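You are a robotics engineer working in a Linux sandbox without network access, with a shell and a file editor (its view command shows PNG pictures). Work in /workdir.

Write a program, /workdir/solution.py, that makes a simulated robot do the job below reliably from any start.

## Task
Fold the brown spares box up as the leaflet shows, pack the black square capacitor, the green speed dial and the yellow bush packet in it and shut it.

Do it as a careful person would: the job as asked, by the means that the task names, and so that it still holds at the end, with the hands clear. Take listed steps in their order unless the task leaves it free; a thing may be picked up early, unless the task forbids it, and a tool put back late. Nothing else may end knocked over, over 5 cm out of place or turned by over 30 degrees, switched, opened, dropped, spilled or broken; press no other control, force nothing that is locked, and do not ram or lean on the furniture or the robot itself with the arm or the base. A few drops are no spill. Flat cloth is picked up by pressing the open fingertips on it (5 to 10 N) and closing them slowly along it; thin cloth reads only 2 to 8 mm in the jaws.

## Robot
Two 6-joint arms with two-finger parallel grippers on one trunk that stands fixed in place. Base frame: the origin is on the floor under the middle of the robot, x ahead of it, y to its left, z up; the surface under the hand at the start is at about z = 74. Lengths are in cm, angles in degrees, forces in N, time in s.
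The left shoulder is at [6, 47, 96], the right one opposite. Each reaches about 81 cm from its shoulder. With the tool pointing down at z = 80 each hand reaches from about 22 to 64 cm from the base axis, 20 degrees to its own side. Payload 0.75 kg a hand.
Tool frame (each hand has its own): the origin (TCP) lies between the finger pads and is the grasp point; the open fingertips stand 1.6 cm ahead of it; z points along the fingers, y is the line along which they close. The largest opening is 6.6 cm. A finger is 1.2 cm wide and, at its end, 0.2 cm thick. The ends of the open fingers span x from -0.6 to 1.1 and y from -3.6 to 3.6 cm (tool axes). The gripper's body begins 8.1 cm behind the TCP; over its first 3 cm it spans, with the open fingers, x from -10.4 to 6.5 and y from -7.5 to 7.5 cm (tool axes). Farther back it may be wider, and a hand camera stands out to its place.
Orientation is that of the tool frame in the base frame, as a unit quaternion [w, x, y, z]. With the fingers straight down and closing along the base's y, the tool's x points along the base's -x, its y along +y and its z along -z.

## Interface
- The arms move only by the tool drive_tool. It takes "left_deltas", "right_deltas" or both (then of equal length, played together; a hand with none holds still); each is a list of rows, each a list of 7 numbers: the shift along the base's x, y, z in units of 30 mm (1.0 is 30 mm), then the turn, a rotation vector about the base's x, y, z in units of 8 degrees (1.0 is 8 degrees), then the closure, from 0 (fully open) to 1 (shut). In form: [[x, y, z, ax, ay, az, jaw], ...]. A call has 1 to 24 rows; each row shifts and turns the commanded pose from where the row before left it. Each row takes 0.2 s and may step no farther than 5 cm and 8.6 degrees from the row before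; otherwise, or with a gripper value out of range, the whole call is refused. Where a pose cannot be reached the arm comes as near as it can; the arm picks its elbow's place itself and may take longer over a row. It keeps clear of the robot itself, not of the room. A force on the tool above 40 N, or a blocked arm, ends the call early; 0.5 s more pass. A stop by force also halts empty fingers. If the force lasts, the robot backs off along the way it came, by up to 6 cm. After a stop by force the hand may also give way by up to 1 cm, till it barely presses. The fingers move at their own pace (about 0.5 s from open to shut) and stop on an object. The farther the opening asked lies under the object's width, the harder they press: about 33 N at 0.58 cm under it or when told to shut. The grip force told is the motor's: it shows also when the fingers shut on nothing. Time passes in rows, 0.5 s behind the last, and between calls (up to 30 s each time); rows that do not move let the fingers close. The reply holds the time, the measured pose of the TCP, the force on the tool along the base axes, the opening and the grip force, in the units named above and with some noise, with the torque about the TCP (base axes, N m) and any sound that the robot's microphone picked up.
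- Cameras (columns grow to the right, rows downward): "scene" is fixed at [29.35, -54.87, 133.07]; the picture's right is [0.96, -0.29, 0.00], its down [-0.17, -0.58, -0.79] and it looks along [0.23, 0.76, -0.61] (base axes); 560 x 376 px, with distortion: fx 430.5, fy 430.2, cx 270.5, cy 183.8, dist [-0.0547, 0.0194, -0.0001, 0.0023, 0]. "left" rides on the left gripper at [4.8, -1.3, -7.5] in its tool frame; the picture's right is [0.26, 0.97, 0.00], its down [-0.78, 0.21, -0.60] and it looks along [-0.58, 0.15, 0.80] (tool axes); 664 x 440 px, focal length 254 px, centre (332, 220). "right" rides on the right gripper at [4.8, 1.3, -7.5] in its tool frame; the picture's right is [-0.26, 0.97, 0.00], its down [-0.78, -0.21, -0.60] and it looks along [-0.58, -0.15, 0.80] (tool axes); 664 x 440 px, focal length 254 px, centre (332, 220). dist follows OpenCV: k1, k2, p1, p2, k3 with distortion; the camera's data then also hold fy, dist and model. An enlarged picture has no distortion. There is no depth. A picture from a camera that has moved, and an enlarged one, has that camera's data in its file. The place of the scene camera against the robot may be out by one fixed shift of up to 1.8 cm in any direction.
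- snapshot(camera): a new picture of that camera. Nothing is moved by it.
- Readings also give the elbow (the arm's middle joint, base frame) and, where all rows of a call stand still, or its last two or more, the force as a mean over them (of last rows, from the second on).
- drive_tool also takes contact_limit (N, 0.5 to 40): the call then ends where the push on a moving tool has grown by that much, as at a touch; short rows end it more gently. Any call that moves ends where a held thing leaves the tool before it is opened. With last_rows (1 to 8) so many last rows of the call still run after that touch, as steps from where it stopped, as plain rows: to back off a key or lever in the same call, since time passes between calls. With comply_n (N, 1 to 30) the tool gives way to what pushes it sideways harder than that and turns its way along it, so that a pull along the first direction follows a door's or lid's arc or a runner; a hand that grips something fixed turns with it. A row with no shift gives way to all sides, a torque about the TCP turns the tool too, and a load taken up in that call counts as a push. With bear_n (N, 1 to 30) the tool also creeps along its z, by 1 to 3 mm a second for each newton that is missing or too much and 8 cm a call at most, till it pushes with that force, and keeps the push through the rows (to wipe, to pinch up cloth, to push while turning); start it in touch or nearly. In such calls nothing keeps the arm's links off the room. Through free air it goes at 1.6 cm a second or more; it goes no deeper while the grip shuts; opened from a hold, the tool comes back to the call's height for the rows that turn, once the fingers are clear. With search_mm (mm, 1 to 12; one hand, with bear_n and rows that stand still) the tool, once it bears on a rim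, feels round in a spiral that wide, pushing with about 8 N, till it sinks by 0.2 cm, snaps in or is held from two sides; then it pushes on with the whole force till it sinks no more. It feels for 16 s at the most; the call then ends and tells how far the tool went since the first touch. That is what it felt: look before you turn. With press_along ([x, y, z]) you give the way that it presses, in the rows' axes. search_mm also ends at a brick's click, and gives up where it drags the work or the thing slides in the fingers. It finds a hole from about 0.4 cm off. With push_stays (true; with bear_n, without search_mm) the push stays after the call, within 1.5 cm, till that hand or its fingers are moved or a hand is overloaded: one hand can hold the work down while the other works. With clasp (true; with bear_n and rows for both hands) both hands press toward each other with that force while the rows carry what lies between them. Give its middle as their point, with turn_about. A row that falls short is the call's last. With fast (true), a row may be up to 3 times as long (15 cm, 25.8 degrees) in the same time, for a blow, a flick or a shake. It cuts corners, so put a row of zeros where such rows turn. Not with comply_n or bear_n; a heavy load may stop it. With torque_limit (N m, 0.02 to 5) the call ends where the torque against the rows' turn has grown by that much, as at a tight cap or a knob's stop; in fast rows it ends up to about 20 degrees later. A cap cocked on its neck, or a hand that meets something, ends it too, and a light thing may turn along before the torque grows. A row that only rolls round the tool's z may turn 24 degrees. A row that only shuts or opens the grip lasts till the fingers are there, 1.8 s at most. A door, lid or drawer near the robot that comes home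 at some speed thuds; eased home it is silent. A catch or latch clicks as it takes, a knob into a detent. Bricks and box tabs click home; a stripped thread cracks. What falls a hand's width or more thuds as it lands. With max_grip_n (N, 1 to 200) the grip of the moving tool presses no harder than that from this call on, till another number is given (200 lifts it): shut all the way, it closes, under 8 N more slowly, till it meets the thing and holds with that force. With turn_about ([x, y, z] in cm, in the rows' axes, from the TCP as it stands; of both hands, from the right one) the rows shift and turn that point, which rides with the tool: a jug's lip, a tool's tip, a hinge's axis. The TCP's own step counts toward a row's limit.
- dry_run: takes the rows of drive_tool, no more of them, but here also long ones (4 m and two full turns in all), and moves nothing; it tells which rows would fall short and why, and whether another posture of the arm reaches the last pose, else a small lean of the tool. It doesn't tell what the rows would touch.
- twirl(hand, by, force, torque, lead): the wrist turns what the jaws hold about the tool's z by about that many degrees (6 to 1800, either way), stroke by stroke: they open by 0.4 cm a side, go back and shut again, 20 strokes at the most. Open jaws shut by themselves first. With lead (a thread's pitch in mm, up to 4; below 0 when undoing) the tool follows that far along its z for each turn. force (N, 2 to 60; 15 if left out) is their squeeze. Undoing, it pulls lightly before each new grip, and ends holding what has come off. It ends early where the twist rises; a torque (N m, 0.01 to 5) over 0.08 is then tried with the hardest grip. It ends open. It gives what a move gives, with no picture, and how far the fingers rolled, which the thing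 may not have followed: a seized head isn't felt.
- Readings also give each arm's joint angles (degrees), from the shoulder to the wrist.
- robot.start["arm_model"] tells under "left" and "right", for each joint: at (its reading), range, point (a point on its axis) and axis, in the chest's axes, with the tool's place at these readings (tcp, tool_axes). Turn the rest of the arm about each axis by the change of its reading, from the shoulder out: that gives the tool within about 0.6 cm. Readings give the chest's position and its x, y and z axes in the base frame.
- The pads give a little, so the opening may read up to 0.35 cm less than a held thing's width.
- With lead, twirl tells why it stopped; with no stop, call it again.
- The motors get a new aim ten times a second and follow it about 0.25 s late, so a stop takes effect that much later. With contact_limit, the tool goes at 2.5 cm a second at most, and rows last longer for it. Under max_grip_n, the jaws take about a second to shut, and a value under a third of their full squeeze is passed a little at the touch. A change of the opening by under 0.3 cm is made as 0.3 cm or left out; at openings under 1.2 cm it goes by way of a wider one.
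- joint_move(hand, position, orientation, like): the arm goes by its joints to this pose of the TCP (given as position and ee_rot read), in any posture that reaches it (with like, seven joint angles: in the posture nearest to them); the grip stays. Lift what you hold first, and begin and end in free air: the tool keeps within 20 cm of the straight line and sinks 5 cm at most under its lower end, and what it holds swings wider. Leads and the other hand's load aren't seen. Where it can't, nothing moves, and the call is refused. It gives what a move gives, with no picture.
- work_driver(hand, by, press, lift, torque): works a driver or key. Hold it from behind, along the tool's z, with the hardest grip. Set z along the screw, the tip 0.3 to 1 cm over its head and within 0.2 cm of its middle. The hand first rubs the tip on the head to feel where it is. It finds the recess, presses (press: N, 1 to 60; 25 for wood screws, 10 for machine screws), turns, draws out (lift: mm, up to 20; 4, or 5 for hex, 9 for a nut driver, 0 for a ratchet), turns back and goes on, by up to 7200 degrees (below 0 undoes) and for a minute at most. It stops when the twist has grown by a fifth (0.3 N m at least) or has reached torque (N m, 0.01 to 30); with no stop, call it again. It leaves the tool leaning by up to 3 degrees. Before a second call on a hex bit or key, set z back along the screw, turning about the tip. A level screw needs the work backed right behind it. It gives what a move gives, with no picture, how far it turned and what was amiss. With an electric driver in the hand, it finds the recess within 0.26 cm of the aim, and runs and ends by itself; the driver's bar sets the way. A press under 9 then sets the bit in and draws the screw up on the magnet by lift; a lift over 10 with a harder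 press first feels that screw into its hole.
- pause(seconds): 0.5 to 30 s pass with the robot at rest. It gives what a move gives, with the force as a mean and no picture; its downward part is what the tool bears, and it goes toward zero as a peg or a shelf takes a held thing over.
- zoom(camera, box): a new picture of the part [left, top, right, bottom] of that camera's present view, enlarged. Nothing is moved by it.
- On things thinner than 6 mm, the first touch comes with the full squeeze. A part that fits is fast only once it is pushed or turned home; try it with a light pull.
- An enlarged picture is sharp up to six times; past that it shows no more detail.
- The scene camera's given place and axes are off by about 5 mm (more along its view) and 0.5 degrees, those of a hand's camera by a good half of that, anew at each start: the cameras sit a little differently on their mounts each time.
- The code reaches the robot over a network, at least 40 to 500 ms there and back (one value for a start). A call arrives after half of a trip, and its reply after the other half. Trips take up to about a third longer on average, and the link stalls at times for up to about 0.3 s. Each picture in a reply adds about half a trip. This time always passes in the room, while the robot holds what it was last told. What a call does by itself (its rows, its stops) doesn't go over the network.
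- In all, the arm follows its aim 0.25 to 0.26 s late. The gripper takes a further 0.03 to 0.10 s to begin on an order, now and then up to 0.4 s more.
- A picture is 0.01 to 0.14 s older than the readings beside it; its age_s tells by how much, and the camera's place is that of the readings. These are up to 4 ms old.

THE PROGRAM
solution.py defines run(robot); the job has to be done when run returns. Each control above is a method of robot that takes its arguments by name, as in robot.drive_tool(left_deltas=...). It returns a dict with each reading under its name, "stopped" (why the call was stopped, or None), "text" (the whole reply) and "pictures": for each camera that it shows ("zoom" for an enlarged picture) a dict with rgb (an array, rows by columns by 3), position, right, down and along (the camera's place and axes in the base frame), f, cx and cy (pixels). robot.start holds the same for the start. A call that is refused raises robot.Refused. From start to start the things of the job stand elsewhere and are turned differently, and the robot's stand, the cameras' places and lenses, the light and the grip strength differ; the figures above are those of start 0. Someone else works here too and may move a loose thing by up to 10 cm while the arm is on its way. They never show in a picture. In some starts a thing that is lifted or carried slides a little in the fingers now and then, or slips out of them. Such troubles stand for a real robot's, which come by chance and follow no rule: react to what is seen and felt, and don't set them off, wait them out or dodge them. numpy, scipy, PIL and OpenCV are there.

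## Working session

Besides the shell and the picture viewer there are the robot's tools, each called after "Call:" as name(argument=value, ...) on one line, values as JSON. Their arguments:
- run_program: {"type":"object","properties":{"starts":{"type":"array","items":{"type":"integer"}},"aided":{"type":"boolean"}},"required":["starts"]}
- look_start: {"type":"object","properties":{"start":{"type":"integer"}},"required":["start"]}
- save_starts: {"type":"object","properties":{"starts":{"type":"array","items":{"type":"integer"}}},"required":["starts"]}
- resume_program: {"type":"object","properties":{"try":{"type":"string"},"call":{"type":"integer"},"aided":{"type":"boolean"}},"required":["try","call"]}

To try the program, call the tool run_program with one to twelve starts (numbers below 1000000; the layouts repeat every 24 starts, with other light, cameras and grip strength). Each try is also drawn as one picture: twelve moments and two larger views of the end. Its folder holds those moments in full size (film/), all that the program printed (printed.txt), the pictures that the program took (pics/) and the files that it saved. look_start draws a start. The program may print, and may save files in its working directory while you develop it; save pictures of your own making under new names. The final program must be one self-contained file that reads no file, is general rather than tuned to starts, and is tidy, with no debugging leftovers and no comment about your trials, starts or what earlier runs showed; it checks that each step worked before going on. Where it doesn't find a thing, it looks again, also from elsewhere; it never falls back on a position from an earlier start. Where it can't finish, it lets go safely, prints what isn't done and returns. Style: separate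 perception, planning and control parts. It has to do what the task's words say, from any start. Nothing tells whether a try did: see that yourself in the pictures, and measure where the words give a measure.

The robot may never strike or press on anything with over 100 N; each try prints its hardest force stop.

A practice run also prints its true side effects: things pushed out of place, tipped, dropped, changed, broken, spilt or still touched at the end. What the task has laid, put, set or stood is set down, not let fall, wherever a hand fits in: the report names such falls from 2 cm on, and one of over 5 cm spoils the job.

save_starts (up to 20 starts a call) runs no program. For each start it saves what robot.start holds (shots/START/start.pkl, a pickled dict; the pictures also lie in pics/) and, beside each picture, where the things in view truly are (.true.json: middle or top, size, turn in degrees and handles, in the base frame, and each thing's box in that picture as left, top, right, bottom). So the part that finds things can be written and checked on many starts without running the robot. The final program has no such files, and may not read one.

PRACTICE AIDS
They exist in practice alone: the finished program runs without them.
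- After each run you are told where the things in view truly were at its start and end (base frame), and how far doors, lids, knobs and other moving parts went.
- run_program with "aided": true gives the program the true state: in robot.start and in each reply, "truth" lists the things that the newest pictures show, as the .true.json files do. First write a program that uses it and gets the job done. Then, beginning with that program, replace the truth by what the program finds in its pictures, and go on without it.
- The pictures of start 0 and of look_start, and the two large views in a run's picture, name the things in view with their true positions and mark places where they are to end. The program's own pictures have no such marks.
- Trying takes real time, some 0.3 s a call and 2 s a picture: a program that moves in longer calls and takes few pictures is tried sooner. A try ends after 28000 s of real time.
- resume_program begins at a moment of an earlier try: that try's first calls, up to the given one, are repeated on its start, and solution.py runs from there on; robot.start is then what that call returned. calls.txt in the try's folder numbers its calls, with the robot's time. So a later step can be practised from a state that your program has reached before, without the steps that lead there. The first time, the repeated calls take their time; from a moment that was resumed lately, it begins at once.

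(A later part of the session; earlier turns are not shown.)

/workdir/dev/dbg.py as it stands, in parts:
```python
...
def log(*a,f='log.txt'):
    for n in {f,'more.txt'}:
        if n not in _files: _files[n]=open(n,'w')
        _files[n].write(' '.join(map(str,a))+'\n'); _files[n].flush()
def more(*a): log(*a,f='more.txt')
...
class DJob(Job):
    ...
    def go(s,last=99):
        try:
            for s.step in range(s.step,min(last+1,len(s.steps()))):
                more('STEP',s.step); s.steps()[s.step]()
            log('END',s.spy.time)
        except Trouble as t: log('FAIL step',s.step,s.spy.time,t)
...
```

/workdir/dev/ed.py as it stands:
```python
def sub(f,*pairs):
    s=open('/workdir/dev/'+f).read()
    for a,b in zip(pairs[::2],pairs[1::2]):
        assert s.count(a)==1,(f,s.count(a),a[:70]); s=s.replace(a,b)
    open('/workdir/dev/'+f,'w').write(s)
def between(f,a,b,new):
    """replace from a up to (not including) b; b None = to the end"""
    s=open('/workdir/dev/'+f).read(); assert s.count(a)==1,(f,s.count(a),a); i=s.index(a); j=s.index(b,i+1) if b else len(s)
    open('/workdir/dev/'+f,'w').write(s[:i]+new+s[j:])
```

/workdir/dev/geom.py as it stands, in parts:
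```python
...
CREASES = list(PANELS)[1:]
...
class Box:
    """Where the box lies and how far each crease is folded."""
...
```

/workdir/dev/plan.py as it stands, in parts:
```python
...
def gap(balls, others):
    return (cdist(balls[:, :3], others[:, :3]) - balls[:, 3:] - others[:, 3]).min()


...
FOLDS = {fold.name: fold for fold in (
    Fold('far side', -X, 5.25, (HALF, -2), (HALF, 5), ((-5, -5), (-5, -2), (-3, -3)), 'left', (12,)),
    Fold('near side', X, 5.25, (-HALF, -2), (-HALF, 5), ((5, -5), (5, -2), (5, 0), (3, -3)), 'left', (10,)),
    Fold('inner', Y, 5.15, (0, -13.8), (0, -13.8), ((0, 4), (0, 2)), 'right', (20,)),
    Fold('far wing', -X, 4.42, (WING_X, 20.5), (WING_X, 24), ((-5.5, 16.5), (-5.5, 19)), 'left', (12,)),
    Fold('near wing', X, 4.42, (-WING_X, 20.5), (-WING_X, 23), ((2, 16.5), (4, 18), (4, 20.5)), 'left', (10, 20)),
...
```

Call:
run_program(starts=[3,10,18,21], aided=true)

```text
start 3: the program ran to its end; ended at 831 s after 557 calls; force stops 0; side effects: none; picture: runs/073_start3/film.png
truly, at the start (base frame, cm): brown spares box middle [36.0, 3.7, 74.1], turned 11.0 degrees; black square capacitor middle [59.9, -1.2, 74.9], turned 38.0 degrees; brown spares box inside top [36.0, 3.9, 74.3], turned 11.0 degrees; green speed dial middle [58.4, 29.7, 74.9], turned 133.0 degrees; yellow bush packet middle [55.1, 17.4, 74.9], turned 53.0 degrees; brown spares box front wall middle [38.1, -6.9, 74.1], turned to -0.0 degrees (shut 90.0, open 0.0); brown spares box wall top middle [38.7, -9.9, 74.1], turned to -0.0 degrees (shut 90.0, open 0.0); brown spares box inner wall middle [39.2, -12.8, 74.1], turned to 0.0 degrees (shut 90.0, open 0.0); brown spares box left front ear middle [27.5, -8.9, 74.1], turned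 to -0.0 degrees (shut 90.0, open 0.0); brown spares box left side middle [25.4, 1.6, 74.1], turned to -0.0 degrees (shut 90.0, open 0.0); brown spares box right lid wing middle [41.5, 26.6, 74.1], turned to 0.0 degrees (shut 90.0, open 0.0); brown spares box right front ear middle [48.7, -4.8, 74.1], turned to -0.0 degrees (shut 90.0, open 0.0); brown spares box lid flap middle [30.1, 34.1, 74.1], turned to 0.0 degrees (shut 90.0, open 0.0); brown spares box right side middle [46.7, 5.8, 74.1], turned to -0.0 degrees (shut 90.0, open 0.0); long spacer middle [36.8, 56.5, 78.6], turned 90.0 degrees; brown spares box lid middle [32.0, 24.4, 74.1], turned to 0.0 degrees (shut 90.0, open 0.0)
truly, at the end (base frame, cm): brown spares box middle [42.8, 7.5, 74.2], turned 2.0 degrees; black square capacitor middle [59.9, -1.2, 74.9], turned 38.0 degrees; brown spares box inside top [42.8, 7.7, 74.3], turned 2.0 degrees; green speed dial middle [58.4, 29.7, 74.9], turned 133.0 degrees; yellow bush packet middle [54.3, 18.1, 74.9], turned 66.0 degrees; brown spares box inner wall middle [43.2, -4.1, 82.0], turned to 4.6 degrees (shut 90.0, open 0.0); brown spares box wall top middle [43.1, -3.1, 79.2], turned to 1.3 degrees (shut 90.0, open 0.0); brown spares box left front ear middle [36.6, -0.5, 77.7], turned to 89.8 degrees (shut 90.0, open 0.0); brown spares box right back ear middle [48.3, 15.6, 77.2], turned to 88.9 degrees (shut 90.0, open 0.0); brown spares box front wall middle [43.1, -1.8, 76.6], turned to 64.0 degrees (shut 90.0, open 0.0); brown spares box left side middle [33.6, 7.3, 76.6], turned to 67.1 degrees (shut 90.0, open 0.0); brown spares box left back ear middle [36.1, 15.1, 77.7], turned to 91.0 degrees (shut 90.0, open 0.0); brown spares box right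 front ear middle [48.7, -0.1, 77.2], turned to 89.5 degrees (shut 90.0, open 0.0); brown spares box lid middle [42.2, 28.7, 74.1], turned to -0.0 degrees (shut 90.0, open 0.0); brown spares box back wall middle [42.5, 18.4, 74.1], turned to -0.0 degrees (shut 90.0, open 0.0); brown spares box right lid wing middle [51.9, 29.3, 74.2], turned to 0.2 degrees (shut 90.0, open 0.0)
truly, parts that move: brown spares box front wall turns from 90 (shut) to 0 (open) degrees: -0 at the start, -0 to 114.1 on the way, 64 at the end; brown spares box wall top turns from 90 (shut) to 0 (open) degrees: -0 at the start, -2.8 to 13.4 on the way, 1.3 at the end; brown spares box inner wall turns from 90 (shut) to 0 (open) degrees: 0 at the start, -24.9 to 68.3 on the way, 4.6 at the end; brown spares box left front ear turns from 90 (shut) to 0 (open) degrees: -0 at the start, -35.5 to 152.1 on the way, 89.8 at the end; brown spares box left side turns from 90 (shut) to 0 (open) degrees: -0 at the start, -0 to 148.8 on the way, 67.1 at the end; brown spares box right lid wing turns from 90 (shut) to 0 (open) degrees: 0 at the start, 0 to 0.2 on the way, 0.2 at the end; brown spares box right front ear turns from 90 (shut) to 0 (open) degrees: -0 at the start, -15.2 to 151.9 on the way, 89.5 at the end; brown spares box lid flap turns from 90 (shut) to 0 (open) degrees: 0 at the start, 0 to 0 on the way, 0 at the end

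start 10: the program ran to its end; ended at 948 s after 581 calls; force stops 2, the hardest at 50 N; side effects: none; picture: runs/073_start10/film.png
truly, at the start (base frame, cm): brown spares box middle [41.6, 16.0, 74.1], turned -23.0 degrees; black square capacitor middle [64.7, 25.5, 74.9], turned 84.0 degrees; brown spares box inside top [41.7, 16.1, 74.3], turned -23.0 degrees; green speed dial middle [61.8, 10.0, 74.9], turned -155.0 degrees; yellow bush packet middle [63.3, -2.4, 74.9], turned 51.0 degrees; brown spares box left back ear middle [35.9, 30.1, 74.1], turned to 0.0 degrees (shut 90.0, open 0.0); brown spares box left lid wing middle [41.0, 39.6, 74.1], turned to 0.0 degrees (shut 90.0, open 0.0); brown spares box back wall middle [45.8, 26.0, 74.1], turned to -0.0 degrees (shut 90.0, open 0.0); brown spares box lid middle [49.9, 35.4, 74.1], turned to 0.0 degrees (shut 90.0, open 0.0); brown spares box left side middle [31.7, 20.2, 74.1], turned to -0.0 degrees (shut 90.0, open 0.0); brown spares box lid flap middle [53.7, 44.5, 74.1], turned to 0.0 degrees (shut 90.0, open 0.0); long spacer middle [41.8, 56.5, 78.6], turned 90.0 degrees; brown spares box right lid wing middle [59.0, 31.9, 74.1], turned to 0.0 degrees (shut 90.0, open 0.0); brown spares box right back ear middle [55.8, 21.7, 74.1], turned to 0.0 degrees (shut 90.0, open 0.0); brass thumb nut middle [36.8, 56.5, 75.5], turned 90.0 degrees; brown spares box inner wall middle [35.1, 0.6, 74.1], turned to -0.0 degrees (shut 90.0, open 0.0)
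truly, at the end (base frame, cm): brown spares box middle [43.3, 4.6, 74.2], turned 0.0 degrees; black square capacitor middle [64.7, 25.5, 74.9], turned 84.0 degrees; brown spares box inside top [43.3, 4.7, 74.3], turned 0.0 degrees; green speed dial middle [61.8, 10.0, 74.9], turned -155.0 degrees; yellow bush packet middle [63.3, -2.4, 74.9], turned 51.0 degrees; brown spares box inner wall middle [43.3, -4.9, 81.5], turned to 63.5 degrees (shut 90.0, open 0.0); brown spares box wall top middle [43.3, -6.3, 79.1], turned to 1.4 degrees (shut 90.0, open 0.0); brown spares box left front ear middle [37.7, -3.3, 77.2], turned to 88.7 degrees (shut 90.0, open 0.0); brown spares box front wall middle [43.3, -4.9, 76.5], turned to 61.0 degrees (shut 90.0, open 0.0); brown spares box left side middle [34.8, 4.6, 76.8], turned to 82.4 degrees (shut 90.0, open 0.0); brown spares box right back ear middle [49.0, 12.6, 77.2], turned to 86.0 degrees (shut 90.0, open 0.0); brown spares box right front ear middle [48.9, -3.3, 77.2], turned to 89.2 degrees (shut 90.0, open 0.0); brown spares box left back ear middle [37.8, 12.5, 77.2], turned to 88.0 degrees (shut 90.0, open 0.0); brown spares box lid middle [43.4, 25.7, 74.1], turned to 0.0 degrees (shut 90.0, open 0.0); brown spares box back wall middle [43.4, 15.4, 74.1], turned to -0.0 degrees (shut 90.0, open 0.0); brown spares box right side middle [51.8, 4.5, 76.8], turned to 82.2 degrees (shut 90.0, open 0.0)
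truly, parts that move: brown spares box left back ear turns from 90 (shut) to 0 (open) degrees: 0 at the start, -22.7 to 150.8 on the way, 88 at the end; brown spares box left lid wing turns from 90 (shut) to 0 (open) degrees: 0 at the start, 0 to 0.1 on the way, 0.1 at the end; brown spares box back wall turns from 90 (shut) to 0 (open) degrees: -0 at the start, -1.2 to 0.1 on the way, -0 at the end; brown spares box lid turns from 90 (shut) to 0 (open) degrees: 0 at the start, -0.2 to 0.1 on the way, 0 at the end; brown spares box left side turns from 90 (shut) to 0 (open) degrees: -0 at the start, -0 to 144.6 on the way, 82.4 at the end; brown spares box lid flap turns from 90 (shut) to 0 (open) degrees: 0 at the start, 0 to 0 on the way, 0 at the end; brown spares box right lid wing turns from 90 (shut) to 0 (open) degrees: 0 at the start, 0 to 0.1 on the way, 0.1 at the end; brown spares box right back ear turns from 90 (shut) to 0 (open) degrees: 0 at the start, -18.5 to 145.6 on the way, 86 at the end

start 18: the program ran to its end; ended at 790 s after 525 calls; force stops 1, the hardest at 44 N; side effects: none; picture: runs/073_start18/film.png
truly, at the start (base frame, cm): brown spares box middle [36.1, 19.3, 74.1], turned -17.0 degrees; black square capacitor middle [56.9, 13.3, 74.9], turned 2.0 degrees; brown spares box inside top [36.2, 19.4, 74.3], turned -17.0 degrees; green speed dial middle [61.8, 1.2, 74.9], turned 131.0 degrees; yellow bush packet middle [51.6, 1.0, 74.9], turned -152.0 degrees; brown spares box inner wall middle [31.3, 3.2, 74.1], turned to -0.0 degrees (shut 90.0, open 0.0); brown spares box back wall middle [39.2, 29.7, 74.1], turned to -0.0 degrees (shut 90.0, open 0.0); brown spares box wall top middle [32.2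, 6.0, 74.1], turned to -0.0 degrees (shut 90.0, open 0.0); brown spares box lid middle [42.2, 39.5, 74.1], turned to 0.0 degrees (shut 90.0, open 0.0); brown spares box left back ear middle [28.9, 32.7, 74.1], turned to 0.0 degrees (shut 90.0, open 0.0); brown spares box right front ear middle [43.4, 5.9, 74.1], turned to -0.0 degrees (shut 90.0, open 0.0); brown spares box left lid wing middle [32.9, 42.6, 74.1], turned to 0.0 degrees (shut 90.0, open 0.0); brown spares box front wall middle [33.0, 8.9, 74.1], turned to -0.0 degrees (shut 90.0, open 0.0); brown spares box right back ear middle [49.6, 26.5, 74.1], turned to 0.0 degrees (shut 90.0, open 0.0); brown spares box right lid wing middle [51.6, 37.1, 74.1], turned to 0.0 degrees (shut 90.0, open 0.0); small folded blue t-shirt middle [40.0, -32.0, 77.1], turned -89.0 degrees
truly, at the end (base frame, cm): brown spares box middle [41.9, 4.5, 75.3], turned 0.0 degrees; black square capacitor middle [49.1, 15.2, 74.9], turned 25.0 degrees; brown spares box inside top [41.9, 4.6, 75.4], turned 0.0 degrees; green speed dial middle [61.8, 1.2, 74.9], turned 131.0 degrees; yellow bush packet middle [56.2, 0.7, 74.9], turned -160.0 degrees; brown spares box inner wall middle [41.2, -8.9, 81.6], turned to 27.4 degrees (shut 90.0, open 0.0); brown spares box right back ear middle [47.1, 12.3, 79.1], turned to 88.2 degrees (shut 90.0, open 0.0); brown spares box wall top middle [41.5, -7.8, 78.9], turned to 0.6 degrees (shut 90.0, open 0.0); brown spares box left front ear middle [35.1, -3.7, 77.9], turned to 86.0 degrees (shut 90.0, open 0.0); brown spares box right front ear middle [47.1, -3.7, 78.6], turned to 86.0 degrees (shut 90.0, open 0.0); brown spares box front wall middle [41.7, -5.6, 76.9], turned to 45.2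 degrees (shut 90.0, open 0.0); brown spares box right lid wing middle [51.6, 25.9, 76.6], turned to 1.1 degrees (shut 90.0, open 0.0); brown spares box left side middle [32.5, 4.4, 76.7], turned to 67.2 degrees (shut 90.0, open 0.0); brown spares box left back ear middle [35.0, 12.3, 78.4], turned to 87.3 degrees (shut 90.0, open 0.0); brown spares box back wall middle [41.9, 15.3, 75.6], turned to -0.5 degrees (shut 90.0, open 0.0); brown spares box lid middle [41.9, 25.6, 75.5], turned to -2.4 degrees (shut 90.0, open 0.0)
truly, parts that move: brown spares box inner wall turns from 90 (shut) to 0 (open) degrees: -0 at the start, -0 to 63.4 on the way, 27.4 at the end; brown spares box back wall turns from 90 (shut) to 0 (open) degrees: -0 at the start, -7.9 to 1.4 on the way, -0.5 at the end; brown spares box wall top turns from 90 (shut) to 0 (open) degrees: -0 at the start, -2.6 to 13.7 on the way, 0.6 at the end; brown spares box lid turns from 90 (shut) to 0 (open) degrees: 0 at the start, -6.6 to 0.1 on the way, -2.4 at the end; brown spares box left back ear turns from 90 (shut) to 0 (open) degrees: 0 at the start, -34.6 to 151.6 on the way, 87.3 at the end; brown spares box right front ear turns from 90 (shut) to 0 (open) degrees: -0 at the start, -21.2 to 144.8 on the way, 86 at the end; brown spares box left lid wing turns from 90 (shut) to 0 (open) degrees: 0 at the start, 0 to 0.8 on the way, 0.8 at the end; brown spares box front wall turns from 90 (shut) to 0 (open) degrees: -0 at the start, -0 to 92.3 on the way, 45.2 at the end

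start 21: the program ran to its end; ended at 994 s after 602 calls; force stops 1, the hardest at 40 N; side effects: none; picture: runs/073_start21/film.png
truly, at the start (base frame, cm): brown spares box middle [37.9, 3.1, 74.1], turned 11.0 degrees; black square capacitor middle [51.4, 30.8, 74.9], turned 41.0 degrees; brown spares box inside top [37.9, 3.2, 74.3], turned 11.0 degrees; green speed dial middle [63.8, 12.0, 74.9], turned 0.0 degrees; yellow bush packet middle [57.7, -1.6, 74.9], turned 59.0 degrees; brown spares box lid middle [33.9, 23.8, 74.1], turned to 0.0 degrees (shut 90.0, open 0.0); brown spares box right lid wing middle [43.4, 26.0, 74.1], turned to 0.0 degrees (shut 90.0, open 0.0); brown spares box lid flap middle [32.0, 33.5, 74.1], turned to 0.0 degrees (shut 90.0, open 0.0); brown spares box left front ear middle [29.4, -9.5, 74.1], turned to -0.0 degrees (shut 90.0, open 0.0); brown spares box front wall middle [40.0, -7.6, 74.1], turned to -0.0 degrees (shut 90.0, open 0.0); brown spares box back wall middle [35.9, 13.7, 74.1], turned to -0.0 degrees (shut 90.0, open 0.0); brown spares box wall top middle [40.5, -10.5, 74.1], turned to -0.0 degrees (shut 90.0, open 0.0); brown spares box left lid wing middle [24.3, 22.3, 74.1], turned to 0.0 degrees (shut 90.0, open 0.0); brown spares box inner wall middle [41.1, -13.4, 74.1], turned to -0.0 degrees (shut 90.0, open 0.0); brown spares box right back ear middle [46.5, 15.7, 74.1], turned to 0.0 degrees (shut 90.0, open 0.0); brown spares box left side middle [27.3, 1.0, 74.1], turned to -0.0 degrees (shut 90.0, open 0.0)
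truly, at the end (base frame, cm): brown spares box middle [44.1, 4.1, 74.2], turned 1.0 degrees; black square capacitor middle [60.7, 29.7, 74.9], turned 84.0 degrees; brown spares box inside top [44.1, 4.3, 74.3], turned 1.0 degrees; green speed dial middle [63.8, 12.0, 74.9], turned 0.0 degrees; yellow bush packet middle [57.7, -1.6, 74.9], turned 59.0 degrees; brown spares box wall top middle [44.3, -3.7, 79.5], turned to 78.7 degrees (shut 90.0, open 0.0); brown spares box left front ear middle [39.0, -3.8, 76.9], turned to 89.6 degrees (shut 90.0, open 0.0); brown spares box inner wall middle [44.3, -3.3, 77.0], turned to 100.4 degrees (shut 90.0, open 0.0); brown spares box front wall middle [44.3, -4.0, 76.8], turned to 89.6 degrees (shut 90.0, open 0.0); brown spares box left side middle [35.9, 4.0, 76.8], turned to 88.8 degrees (shut 90.0, open 0.0); brown spares box right back ear middle [49.2, 12.4, 76.9], turned to 83.9 degrees (shut 90.0, open 0.0); brown spares box right front ear middle [49.6, -3.6, 76.9], turned to 89.6 degrees (shut 90.0, open 0.0); brown spares box left back ear middle [38.6, 11.9, 76.9], turned to 88.6 degrees (shut 90.0, open 0.0); brown spares box lid middle [43.6, 25.3, 74.1], turned to -0.0 degrees (shut 90.0, open 0.0); brown spares box back wall middle [43.8, 15.0, 74.1], turned to -0.0 degrees (shut 90.0, open 0.0); brown spares box right lid wing middle [53.3, 25.8, 74.2], turned to 0.1 degrees (shut 90.0, open 0.0)
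truly, parts that move: brown spares box lid turns from 90 (shut) to 0 (open) degrees: 0 at the start, -0.4 to 0.1 on the way, -0 at the end; brown spares box right lid wing turns from 90 (shut) to 0 (open) degrees: 0 at the start, 0 to 0.1 on the way, 0.1 at the end; brown spares box lid flap turns from 90 (shut) to 0 (open) degrees: 0 at the start, 0 to 0 on the way, 0 at the end; brown spares box left front ear turns from 90 (shut) to 0 (open) degrees: -0 at the start, -22.8 to 147.7 on the way, 89.6 at the end; brown spares box front wall turns from 90 (shut) to 0 (open) degrees: -0 at the start, -0 to 98.7 on the way, 89.6 at the end; brown spares box back wall turns from 90 (shut) to 0 (open) degrees: -0 at the start, -2.4 to 0.1 on the way, -0 at the end; brown spares box wall top turns from 90 (shut) to 0 (open) degrees: -0 at the start, -3.5 to 80.6 on the way, 78.7 at the end; brown spares box left lid wing turns from 90 (shut) to 0 (open) degrees: 0 at the start, 0 to 0.1 on the way, 0.1 at the end
```

```bash
/workdir/dev/L 4 130
```

```text
## runs/073_start10
offset [-0.4  0.6] [ 0.1  0.2  0.5 -1.9  0.5  2.8] [-1.  -0.2  0.2  4.  -0.2 -0.4]
L 43s c25 q0.98/212 (41.2,16.6,-23) 
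> fold far side 150 3 > drag L 79s c44 q0.98/213 (35.7,11.0,-5) 
G 119s c73 q0.92/61 (36.5,12.4,-3) fs=5 
G 151s c94 q0.92/61 (36.4,12.6,-2) fs=46(-15) MISS
L 178s c108 q0.97/196 (36.7,13.0,-1) fs=82 ffe=-6(+6) fbe=-6 
> fold inner > drag TXT 197.6 ['stopped in row 3 (left hand): the force on the tool passed its limit at 50 N (the readings are from after the stop); t
PRINT 197.6 While trying to lift the inner wall: stopped in row 3 (left hand): the force on the tool passed its limit at 50 N (the
L 214s c131 q0.96/195 (35.7,10.4,-2) inner=-0 ffe=-6(+6) fbe=-6(+5) 
> fold inner G 255s c160 q0.88/69 (36.3,10.0,0) inner=34 ffe=-6(+5) fbe=-6(+5) 
L 262s c166 q0.97/192 (36.2,10.1,0) inner=34 ffe=-6(+5) fbe=-6(+5) 
> fold near side 150 3 > drag L 296s c186 q0.98/202 (42.8,4.8,-1) ffe=-6(+5) fbe=-6(+5) 
G 344s c218 q0.58/69 (43.9,5.1,2) ns=43(+9) ffe=-6(+5) fbe=-6(+5) 
L 372s c231 q0.86/271 (44.0,5.3,2) ns=82(+4) nfe=-8 nbe=-8(+4) ffe=-6(+5) fbe=-6(+4) 
> fold_ear far front ear 132 > drag L 399s c249 q0.87/271 (42.3,4.1,1) ns=82(+4) nbe=-8(+4) ffe=-6(+5) fbe=-6(+5) 
L 452s c278 q0.82/265 (42.4,4.1,0) fs=75 ffe=79 fbe=-6(+5) 
> fold_ear far front ear 142 L 502s c306 q0.78/269 (42.5,3.9,0) fs=68 ffe=90 fbe=-6(+5) 
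> fold_ear near front ear 132 L 552s c335 q0.78/255 (42.7,3.8,0) ns=72(+3) nfe=89 fbe=-6(+5) 
> fold_ear far back ear 132 L 604s c364 q0.75/265 (42.6,3.8,0) fs=72 fbe=86 
> fold_ear near back ear 132 L 656s c395 q0.84/253 (43.2,4.3,0) ns=71 nbe=89 
> nudge far side 97 L 691s c419 q0.85/248 (43.1,4.5,1) fs=82 
> nudge near side 97 L 729s c443 q0.86/257 (43.1,4.5,1) ns=83(+5) 
> pull L 794s c478 q0.70/241 (42.9,6.1,-1) front=60(-12) top=1(+9) inner=8(+13) ns=66(+22) fs=66(+16) MISS
  fixed c479
> nudge far side 97 > drag L 822s c496 q0.82/236 (42.3,4.6,-1) 
L 857s c519 q0.85/238 (42.2,4.7,0) fs=82 
> nudge near side 97 L 897s c546 q0.81/246 (42.8,5.4,0) ns=83(+4) 
> roll TXT 931.3 ['stopped in row 4 (right hand): the force on the tool passed its limit at 40 N (the readings are from after the stop); 
PRINT 931.3 While trying to lock the front wall: stopped in row 4 (right hand): the force on the tool passed its limit at 40 N (th
L 946s c580 q0.69/255 (42.9,5.2,0) inner=64(-60) ns=82(+4) MISS
  fixed c581
FAIL step 9 947.6 could not lock the front wall
## runs/073_start18
offset [-0.3  0.6] [ 0.8  0.6 -0.1 -4.5  1.2  0.3] [ 0.4  0.4 -0.1  0.9 -1.7 -2.7]
L 38s c25 q0.97/210 (35.8,19.9,-17) 
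> fold far side 150 3 > drag L 69s c44 q0.97/216 (35.4,10.8,-2) 
G 104s c72 q0.93/62 (36.0,12.2,-1) fs=3 
G 132s c92 q0.93/62 (35.9,12.4,0) fs=31(-11) MISS
L 156s c105 q0.97/205 (36.3,12.8,0) fs=81 ffe=-7(+4) fbe=-7(+3) 
> fold inner > drag TXT 172.7 ['stopped in row 3 (left hand): the force on the tool passed its limit at 44 N (the readings are from after the stop); t
PRINT 172.7 While trying to lift the inner wall: stopped in row 3 (left hand): the force on the tool passed its limit at 44 N (the
L 188s c127 q0.96/198 (35.7,10.2,-1) inner=-0(+4) ffe=-7(+5) fbe=-7(+4) 
> fold inner G 222s c155 q0.93/70 (36.2,9.8,0) inner=40(-4) ffe=-7(+6) fbe=-7(+4) 
L 229s c161 q0.97/185 (36.1,9.9,0) inner=40(-5) ffe=-7(+6) fbe=-7(+6) 
> fold near side 150 3 > drag L 257s c181 q0.96/186 (42.3,5.1,1) inner=39(-5) ffe=-7(+6) fbe=-7(+6) 
G 301s c212 q0.78/73 (43.1,5.2,4) inner=39(-5) ns=45(+3) ffe=-7(+6) fbe=-7(+6) 
L 327s c225 q0.76/262 (43.0,5.2,4) inner=39(-6) ns=84(+5) nfe=-14(+14) nbe=-14 ffe=-7(+6) fbe=-7(+6) MISS
  fixed c226
> fold_ear far front ear 132 > drag L 357s c245 q0.80/263 (42.5,4.4,2) inner=39(-6) ns=84(+4) ffe=-7(+5) fbe=-7(+6) 
L 405s c274 q0.76/266 (42.5,4.3,2) inner=39(-6) ns=84(+5) fs=76 ffe=77(+11) fbe=-7(+6) MISS
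  fixed c275
> fold_ear far front ear 142 L 451s c301 q0.79/278 (42.6,4.3,2) ns=84(+5) fs=72 ffe=86 fbe=-7(+6) 
> fold_ear near front ear 132 L 500s c332 q0.85/272 (42.7,4.3,1) ns=76(+10) nfe=87 fbe=-7(+6) MISS
  fixed c333
> fold_ear far back ear 132 L 549s c362 q0.80/244 (43.0,4.6,2) fs=73 fbe=89 
> fold_ear near back ear 132 L 596s c391 q0.86/268 (43.1,4.7,1) ns=73(+14) nbe=90 MISS
  fixed c392
> nudge far side 97 L 627s c415 q0.80/237 (43.0,4.9,3) fs=82 
> nudge near side 97 L 660s c439 q0.82/250 (43.5,5.5,3) ns=84(+4) 
> pull L 719s c473 q0.64/251 (45.8,7.1,-25) front=45(-7) top=1(+12) inner=27(-5) ns=67(+22) nbe=87(+3) MISS
  fixed c474
> nudge far side 97 > drag L 748s c492 q0.75/221 (41.4,4.2,-2) inner=27(-5) lid=-3(+3) 
L 780s c517 q0.70/227 (41.6,5.1,0) inner=27(-4) fs=82(-3) 
> nudge far side 103 PRINT 783.5 While trying to lock the front wall: the box has moved
L 790s c525 q0.72/226 (41.6,5.1,0) inner=27(-4) 
FAIL step 9 789.7 could not lock the front wall
## runs/073_start21
offset [-0.4  0. ] [-0.3  0.   0.2  1.   0.3  1.6] [ 0.7  0.   0.  -0.2 -0.6 -2.7]
L 42s c25 q0.98/210 (37.5,3.1,11) 
> fold far side 150 3 > drag TXT 69.5 ['stopped in row 4 (right hand): the force on the tool passed its limit at 40 N (the readings are from after the stop); t
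PRINT 69.5 While trying to fold the far side up: stopped in row 4 (right hand): the force on the tool passed its limit at 40 N (th
L 86s c52 q0.98/212 (35.9,9.5,2) fs=-0 ffe=0(+4) fbe=0 
> fold far side 155 3 G 130s c82 q0.93/64 (36.3,10.7,3) fs=8(-3) 
G 159s c101 q0.93/63 (36.3,10.8,4) fs=31(-11) MISS
L 186s c114 q0.98/215 (36.6,11.1,4) fs=84 ffe=-13(+5) fbe=-13 
> fold inner G 227s c143 q0.92/80 (37.2,10.7,6) inner=30(-7) ffe=-13(+5) 
L 235s c149 q0.98/208 (37.2,10.5,6) inner=30(-6) ffe=-13(+5) 
> fold near side 150 3 > drag L 269s c169 q0.98/203 (42.7,4.8,3) inner=30(-4) ffe=-13(+4) 
G 318s c201 q0.86/75 (43.9,5.3,6) inner=30(-4) ns=45(+3) ffe=-13(+4) 
L 348s c215 q0.87/298 (43.9,5.5,5) ns=82(+4) nfe=-8(+8) nbe=-8 ffe=-13(+4) 
> fold_ear far front ear 132 > drag L 379s c236 q0.80/286 (43.1,4.5,3) ns=82(+4) nfe=-8(+8) ffe=-13(+4) 
> drag L 408s c256 q0.87/287 (42.7,3.9,2) ns=82(+5) nfe=-8(+8) ffe=-13(+4) 
L 462s c286 q0.87/286 (42.9,3.8,1) ns=82(+6) nfe=-8(+8) fs=78 ffe=79 
> fold_ear far front ear 142 L 510s c312 q0.87/291 (43.0,3.7,1) inner=30(-4) ns=82(+6) nfe=-8(+8) fs=73 ffe=88 
> fold_ear near front ear 132 L 562s c341 q0.88/277 (43.1,3.6,1) ns=73(+14) nfe=87(+8) MISS
  fixed c342
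> fold_ear far back ear 132 L 615s c371 q0.87/235 (43.0,3.5,1) fs=76 fbe=84 
> fold_ear near back ear 132 L 669s c402 q0.85/248 (43.2,3.6,2) ns=71(+3) nbe=90 
> nudge far side 97 L 703s c425 q0.85/248 (43.1,4.1,4) fs=85 
> nudge near side 97 L 742s c449 q0.82/256 (43.1,4.2,3) ns=82(+5) 
> pull L 810s c486 q0.83/249 (42.3,5.4,1) front=56(-8) top=1(+8) inner=14(+6) ns=69(+19) fs=75(+9) MISS
  fixed c487
> nudge far side 97 L 851s c513 q0.91/239 (42.4,6.1,2) inner=14(+5) fs=85 
> nudge near side 97 L 890s c538 q0.79/255 (43.1,7.2,2) inner=14(+5) ns=82(+4) 
> roll > drag L 914s c554 q0.80/256 (42.9,4.6,2) inner=14(+5) ns=82(+4) 
TXT 979.9 ['heard: click, click']
L 994s c602 q0.87/236 (43.7,4.1,1) front=90 top=79 inner=100(-3) ns=89 nfe=90 fs=89 
END 994.0
## runs/073_start3
offset [-0.  -0.1] [-0.5  0.  -0.4  1.9  0.5  1.2] [ 0.8  0.4 -0.1 -2.6 -0.4  3.3]
L 47s c27 q0.98/225 (36.0,3.6,11) 
> fold far side 150 3 > drag L 72s c43 q0.98/219 (35.6,9.4,2) 
G 110s c73 q0.92/62 (36.1,10.5,3) fs=9(+3) 
G 140s c94 q0.93/62 (36.1,10.7,4) fs=34(-10) 
L 164s c107 q0.97/210 (36.1,11.4,7) fs=80 ffe=-2 fbe=-2 
> fold inner G 203s c138 q0.94/73 (36.5,11.2,8) inner=44(-7) 
L 209s c144 q0.97/213 (36.5,11.1,8) inner=44(-4) 
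> fold near side 150 3 > drag L 238s c161 q0.97/200 (42.6,5.0,3) 
G 284s c194 q0.65/80 (44.0,5.5,5) ns=39(+9) 
L 310s c207 q0.75/257 (44.1,5.6,5) ns=84(+4) nfe=-15 nbe=-15 
> fold_ear far front ear 132 > drag L 338s c228 q0.77/252 (42.9,4.6,3) ns=83(+4) 
L 389s c259 q0.75/268 (43.1,4.4,2) fs=71 ffe=80 
> fold_ear far front ear 142 L 436s c288 q0.78/281 (43.4,4.0,3) inner=43(-4) fs=67 ffe=87 
> fold_ear near front ear 132 L 483s c317 q0.81/260 (43.6,3.9,3) inner=43(-5) ns=73(+3) nfe=89 
> fold_ear far back ear 132 L 533s c350 q0.77/254 (43.9,4.4,3) inner=43(-5) fs=67 fbe=89 
> fold_ear near back ear 132 L 581s c379 q0.83/244 (44.1,4.6,3) inner=43(-5) ns=71(+3) nbe=92 
> nudge far side 97 L 614s c404 q0.83/253 (44.2,5.4,5) inner=43(-5) fs=81 
> nudge far side 103 > drag L 642s c423 q0.82/248 (42.9,4.3,1) inner=43(-5) 
L 674s c448 q0.83/253 (43.0,5.4,4) inner=43(-5) fs=81 
> nudge near side 97 L 708s c474 q0.85/258 (43.5,6.0,4) inner=43(-5) ns=84(+4) 
> pull > drag L 730s c491 q0.85/242 (43.2,4.7,3) inner=43(-4) ns=84(+4) 
L 792s c528 q0.70/255 (42.5,6.0,0) front=65(-13) top=1(+9) inner=5(+16) ns=67(+22) fs=65(+16) MISS
  fixed c529
> nudge far side 97 L 827s c552 q0.88/236 (42.8,7.4,2) fs=81 
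> nudge far side 103 > drag PRINT 827.0 While trying to lock the front wall: the arms cannot get at it there
L 831s c557 q0.89/240 (42.8,7.4,2) 
FAIL step 9 830.6 could not lock the front wall
```

```bash
cd /workdir
cat > dev/M <<'E'
#!/bin/bash
# M run from to : per-call log
awk -v a=$2 -v b=$3 '$1+0>=a && $1+0<=b' /workdir/runs/$1*/more.txt | sed -e 's/^ *//' -e 's/\[ */[/g' -e 's/\.\? *\]/]/g' -e 's/  */ /g' -e 's/^\([0-9]*\) [0-9.]* /\1 /' | cut -c1-${4:-120}
E
chmod +x dev/M; dev/M 073_start10 452 473; echo; dev/M 073_start10 553 573; echo; dev/M 073_start21 566 596; grep -A1 "^> roll\|^> pull" runs/073_start10/more.txt
```

```text
452 l[0.4 -0.5 -0.1] F[-8 9 24] w0.0 b22 
454 r[-0.1 -20.4 3] F[0 1 2] w6.6 
455 r[-0.2 -20.4 2] F[1 2 2] w6.6 
456 r[-0.3 -18.3 1.9] F[-3 -4 2] w6.6 box=(43.7,3.6,1)
457 r[-0.2 -17.5 2.9] F[-1 -2 -3] w6.6 top=3 inner=44
458 r[0 -15.6 3.6] F[-3 -6 1] w6.6 front=5 top=7 inner=58
459 r[-0 -15 3.7] F[6 5 0] w0.2 front=7 top=8 inner=59 box=(43.8,3.6,1)
460 r[-0.1 -14.9 3.8] F[-2 -5 1] w0.2 inner=60
461 r[-0 -14.7 4.3] F[1 -3 -3] w0.2 front=12 inner=58
462 r[-0 -14.4 5] F[1 -2 -5] w0.2 front=19 inner=53
463 r[-0 -13.9 6] F[-0 -1 -3] w0.2 front=30 top=6 inner=46
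464 r[-0 -13 7.1] F[-3 -6 -1] w0.2 front=43 top=4 inner=37
465 r[0 -12.3 7.6] F[-7 -10 3] w0.2 front=49 inner=35
466 r[0 -11 8.3] F[-7 -9 7] w0.2 front=63 top=2 inner=26
467 r[0.1 -9.8 8.8] F[-7 -9 10] w0.2 front=75 top=-1 inner=18
468 r[0.1 -8.2 9] F[-6 -8 15] w0.2 front=91 top=-4 inner=5 ns=82 nfe=95 ffe=95
469 r[0.1 -7 8.9] F[-7 -9 18] w0.3 front=99 top=-1 inner=-1 ns=72 nfe=131 fs=76 ffe=145
471 r[-0.2 -10.6 6.3] F[4 6 -2] w6.6 front=75 top=1 inner=5 ns=66 nfe=89 fs=65 ffe=90 box=(43.9,3.5,1)
472 r[-0.4 -11 8.2] F[-0 0 -3] w6.6 front=73 top=2 inner=6
473 l[0.6 -0.6 6.9] F[-0 -1 -3] w0.0 front=69 inner=8 nfe=88 fs=66 box=(44.4,4.1,3)

553 l[0.1 2.2 0] F[-4 4 5] w0.0 b3 box=(43.3,4.7,0)
554 l[0.5 1.8 -0.1] F[-8 7 21] w0.0 box=(43.6,4.4,1)
555 l[0.5 1.8 -0] F[-4 3 14] w0.0 b15 
557 r[-4.1 -16.7 8.6] F[0 1 1] w0.0 
558 r[-4.1 -16.7 7.6] F[1 1 2] w0.0 box=(43.6,4.3,1)
559 r[-4.3 -13.5 7.9] F[-3 -3 2] w0.0 front=62
560 r[-4.3 -11.5 8.9] F[-2 -4 2] w0.0 front=72
561 r[-4.2 -9.5 9.3] F[-3 -4 1] w2.0 front=85 box=(43.7,4.3,1)
562 r[-4 -7.9 9] F[-3 -4 2] w4.0 front=90 top=5 inner=19 nfe=91 ffe=91
563 r[-4 -6.5 8.6] F[-3 -4 4] w5.5 front=91 top=9 inner=36 nfe=94 ffe=94
564 r[-4 -5.9 7.8] F[-4 -4 5] w5.5 top=12 inner=50
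565 r[-4 -5.6 7] F[-3 -4 4] w5.2 top=13 inner=64 box=(43.7,4.3,0)
566 r[-4 -5.5 5.8] F[-3 -5 4] w4.9 inner=87 nfe=97 ffe=98
567 r[-3.8 -5.1 5.5] F[-4 -7 9] w4.6 front=92 top=12 inner=91 nfe=98 ffe=99
568 r[-3.6 -4.7 5.1] F[-7 -12 19] w4.3 front=91 top=10 inner=96 nfe=97 nbe=88 fs=83 ffe=98
569 r[-3.3 -4.7 4.6] F[-3 -3 4] w4.2 top=7 inner=107 ns=83 nfe=93 nbe=89 ffe=95 box=(43.9,4.5,1)
570 l[0.7 1.9 0] F[-1 2 2] w0.0 ns=82 nfe=92 ffe=94
571 l[0.6 3 2.2] F[4 -3 -2] w0.0 front=89 inner=110 nfe=90 nbe=88 fs=82 ffe=90 box=(43.9,4.7,1)
572 l[0.7 3.1 8.9] F[0 -0 -3] w0.0 
573 r[-3.4 -4.5 4.7] F[3 7 -1] w6.1 front=88 inner=108 nfe=89 ffe=89 box=(43.8,4.5,1)

566 r[-3.9 -16.8 7.7] F[1 0 2] w0.0 
567 r[-4.3 -13.7 8] F[-3 -2 0] w0.0 front=57
568 r[-4.4 -11.8 8.8] F[-3 -3 1] w0.0 front=67
569 r[-4.2 -9.7 9.3] F[-3 -3 2] w2.0 front=80 top=2 inner=16 nfe=88
570 r[-4 -8.1 9] F[-3 -3 1] w4.0 front=89 inner=18 nfe=89 ffe=90
571 r[-4.1 -6.8 8.6] F[-3 -4 3] w5.5 front=90 top=7 inner=33 nfe=91
572 r[-4 -6.2 7.9] F[-3 -4 5] w5.5 top=10 inner=46 ffe=91
573 r[-4 -5.8 7.1] F[-3 -3 5] w5.2 top=13 inner=60
574 r[-4 -5.6 5.9] F[-3 -4 5] w5.0 inner=83
575 r[-4 -5.5 4.8] F[-3 -4 4] w4.7 front=91 inner=102 ffe=92
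576 r[-4.1 -5.1 4.1] F[-3 -3 6] w4.4 front=90 top=11 inner=109 ffe=91
577 r[-4.2 -4.9 3.4] F[-3 -6 10] w3.9 top=13 inner=114 ns=83
578 r[-4 -5.3 2.6] F[-0 -2 2] w3.6 top=23 inner=116 ns=85 nfe=90 fs=85 ffe=90
579 r[-3.7 -5.5 1.9] F[-9 -14 19] w3.4 top=27 inner=118 nfe=91 fs=86 ffe=91 box=(43.9,4.0,2)
580 r[-3.6 -8.3 1.5] F[4 5 4] w0.8 top=58 inner=122 ns=88 nfe=90 fs=88 ffe=90
581 l[0.2 1.6 7.2] F[-0 -0 -2] w0.0 top=59 inner=120 back=-1 tilt=1
582 l[5.8 -3.5 13] F[-3 1 3] w0.0 top=60
583 l[6.2 -9.1 7.6] F[-4 4 2] w0.0 
584 l[6.1 -8.9 7.2] F[1 -0 2] w0.0 
585 l[6 -8.9 6.1] F[-4 2 5] w0.0 b3 
586 l[6 -8.9 6] F[-3 3 5] w0.0 b3 
587 r[-3.6 -8.4 1.4] F[0 1 1] w0.9 
588 l[6 -9.2 6] F[-4 5 18] w0.0 top=62 inner=118 back=-2 box=(43.9,3.9,2) tilt=2
589 l[6 -9.4 6] F[-5 5 21] w0.0 b20 top=67 inner=113 tilt=4
590 r[-3.9 -9 0.7] F[-6 -8 3] w2.4 front=89 top=74 inner=92 box=(44.0,4.0,1)
591 r[-3.8 -8.6 0.6] F[5 6 -2] w0.8 front=90 top=73 inner=107 back=0 box=(44.0,3.8,2) tilt=0
592 r[-4 -8.9 0.6] F[-5 -8 3] w2.6 top=80 inner=100 ns=89 fs=89 box=(44.1,3.8,2)
593 r[-4 -8.4 0.4] F[5 5 -0] w0.8 top=81 box=(44.2,3.9,2)
594 l[6.2 -9.6 5.8] F[5 -4 -3] w0.0 top=80 box=(44.2,3.7,2)
595 l[5.9 -3 12.1] F[6 -3 -4] w0.0 
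596 r[-4 -8.7 0.7] F[-4 -5 1] w3.0 top=79 box=(44.1,4.1,1)
> pull
travel r tilt28 az32 x[ 0.9 -0.1  0.4] f1 e0.9 l tilt45 az-89 x[-1. -0. -0.] f0 e0.5
--
> roll
travel r tilt32 az68 x[-1.   0.1 -0.2] f1 e0.5 l tilt30 az-87 x[-1.  -0.1 -0. ] f0 e0.9
```

```bash
cd /workdir; dev/M 073_start10 113 121 150; echo; dev/M 073_start18 110 117 150; echo; dev/M 073_start21 31 41 150; cat > dev/t.py <<'E'
from plan import *
import time,sys
T=dict(front=90,top=79,inner=100); S={'near side':89,'far side':89}; E={k:90 for k in CREASES if 'ear' in k.split()}
def ease(f,*a):
    try: r=f(*a)
    except Trouble: return 0
    r=[r] if isinstance(r,Stance) else r
    e=min(s.ease for s in r)
    if len(r)>1 and r[0].side!=r[1].side: e=min(e,(gap(r[0].balls,r[1].balls)-1.5)/3)
    return min(e,.94)
def grid(title,xs,ys,tests,yaw=0):
    print(title,*[t[0] for t in tests],sep=',')
    for y in ys: print(str(y).rjust(3),' | '.join(f'{x}: '+''.join('%.0f'%(10*ease(f,Box(x,y,yaw,A),*a)) for _,A,f,*a in tests) for x in xs),flush=True)
if __name__=='__main__':
    S2={'near side':86,'far side':86,'inner':30}; W=S2|E|{'front':50}
    for yaw in map(int,sys.argv[1:]): grid('P2 yaw%d'%yaw,(35,37,39,41,43,45),(-2,1,4,7,10),[('near',{'far side':87,'inner':30},plan_fold,FOLDS['near side'],150)]+[(k,S2,plan_ear,k) for k in E]+[('pull',S2|E,plan_pull),('nudge n',W,plan_nudge,'near side',93),('f',W,plan_nudge,'far side',93),('roll',W,plan_roll)],yaw)
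E
cd dev; python t.py 0 > /tmp/a & python t.py 6 > /tmp/b; wait; cat /tmp/a /tmp/b
```

```text
113 r[-0.1 -11.7 1.1] F[0 1 1] w0.0 l[-0.2 19 1] F[-3 1 2] w0.0 
114 r[-0.1 -11.7 0.5] F[-2 -3 7] w0.0 l[-0.2 19 0.4] F[-3 1 3] w0.0 b3 box=(37.2,12.5,-1)
115 r[-0 -11.7 0.5] F[-0 -1 6] w0.0 l[-0.1 19 0.4] F[-2 0 4] w0.0 b3 
116 r[0 -11.7 0.5] F[-1 -5 13] w0.0 l[0.1 19 0.3] F[-13 7 28] w0.0 box=(37.3,12.5,-1)
117 r[-1.2 -14.5 0.5] F[4 7 15] w0.0 l[-1.1 15.9 0.4] F[4 7 12] w0.0 b14 box=(36.2,9.8,-2)
118 r[-1.5 -14.6 0.5] F[9 5 14] w0.0 l[-1.6 15.8 0.4] F[9 1 15] w0.0 b14 box=(35.9,9.7,-2)
119 r[-1.5 -14.6 0.5] F[1 1 16] w0.0 l[-1.6 15.8 0.3] F[-1 2 18] w0.0 b14 
120 r[0.2 -11.4 0.6] F[2 2 3] w0.0 l[0.5 18.8 0.4] F[1 0 1] w0.0 box=(36.1,9.8,-2)
121 l[0.4 18.8 0.4] F[1 0 1] w0.0 

110 r[-0.1 -11.6 1] F[1 0 1] w0.0 l[-0.1 19 1] F[-1 1 2] w0.0 
111 r[-0.1 -11.6 0.1] F[-3 -4 7] w0.0 l[-0.1 18.9 0.4] F[-2 1 4] w0.0 b3 box=(36.7,12.2,0)
112 r[-0.1 -11.6 0.1] F[-1 -2 5] w0.0 l[0 18.9 0.5] F[-0 0 4] w0.0 b3 
113 r[-0 -11.6 0.1] F[-6 -12 22] w0.0 l[0.2 19 0.4] F[-10 5 25] w0.0 box=(36.8,12.2,0)
114 r[-1.2 -14.4 0.2] F[5 7 14] w0.0 l[-0.4 16 0.4] F[1 8 14] w0.0 b14 box=(36.0,9.5,-1)
115 r[-1.2 -14.4 0.2] F[-0 -0 15] w0.0 l[-0.4 16 0.4] F[-1 2 16] w0.0 b14 box=(35.9,9.5,-1)
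116 r[-0 -11.3 0.2] F[2 2 0] w0.0 l[0.7 18.8 0.5] F[1 1 -0] w0.0 box=(36.0,9.6,-1)
117 l[0.7 18.8 0.5] F[1 -1 0] w0.0 

31 r[-0.4 -11.8 0.8] F[-3 -3 2] w0.0 
32 r[-0 -11.5 1.1] F[-3 -3 2] w0.0 
33 r[0 -11.5 0.3] F[-5 -3 6] w0.0 l[-0.1 19.1 0.6] F[0 -1 1] w0.0 b3 box=(38.0,3.1,11)
34 r[0.1 -11.4 0.3] F[-3 -3 4] w0.0 l[-0.1 19.1 0.3] F[-1 4 10] w0.0 b3 
35 l[-0.1 19.1 0.3] F[1 -0 3] w0.0 b3 
36 r[0.1 -11.4 0.3] F[-11 -9 22] w0.0 l[-0.1 19.1 0.2] F[-6 9 31] w0.0 
38 r[-2.4 -3.7 0.2] F[0 -11 16] w0.0 l[2.6 25.9 0.3] F[-1 -6 16] w0.0 b14 box=(36.5,9.5,3)
39 r[-3 -3.7 0.3] F[10 3 13] w0.0 l[2.4 25.8 0.3] F[5 -3 13] w0.0 b14 box=(36.1,9.5,2)
40 r[-3 -3.7 0.3] F[1 -0 12] w0.0 l[2.4 25.8 0.3] F[-1 0 22] w0.0 b14 
41 r[0.3 -11 0.3] F[2 2 1] w0.0 l[0.1 18.9 0.3] F[-1 3 9] w0.0 box=(36.3,9.6,2)
P2 yaw0,near,near front ear,near back ear,far front ear,far back ear,pull,nudge n,f,roll
 -2 35: 000885995 | 37: 066885996 | 39: 088885996 | 41: 988885994 | 43: 988884936 | 45: 988874903
  1 35: 000885995 | 37: 066885996 | 39: 088885995 | 41: 988884995 | 43: 988884995 | 45: 988775923
  4 35: 000885995 | 37: 066885995 | 39: 088885995 | 41: 988884995 | 43: 988785995 | 45: 988485985
  7 35: 000884995 | 37: 066884995 | 39: 088884995 | 41: 988785995 | 43: 988584895 | 45: 888084795
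 10 35: 000884795 | 37: 066885795 | 39: 088785795 | 41: 988584695 | 43: 888084475 | 45: 888084465
P2 yaw6,near,near front ear,near back ear,far front ear,far back ear,pull,nudge n,f,roll
 -2 35: 040885696 | 37: 080885997 | 39: 088886997 | 41: 988885996 | 43: 988784996 | 45: 988585966
  1 35: 040885696 | 37: 080886997 | 39: 088885996 | 41: 988884996 | 43: 988685996 | 45: 988085996
  4 35: 040886796 | 37: 080885996 | 39: 088885996 | 41: 988785996 | 43: 988085996 | 45: 988085895
  7 35: 040885796 | 37: 080785996 | 39: 088785995 | 41: 988085895 | 43: 988085895 | 45: 888084795
 10 35: 040785696 | 37: 080785795 | 39: 088085695 | 41: 888085795 | 43: 888084585 | 45: 888085385
```

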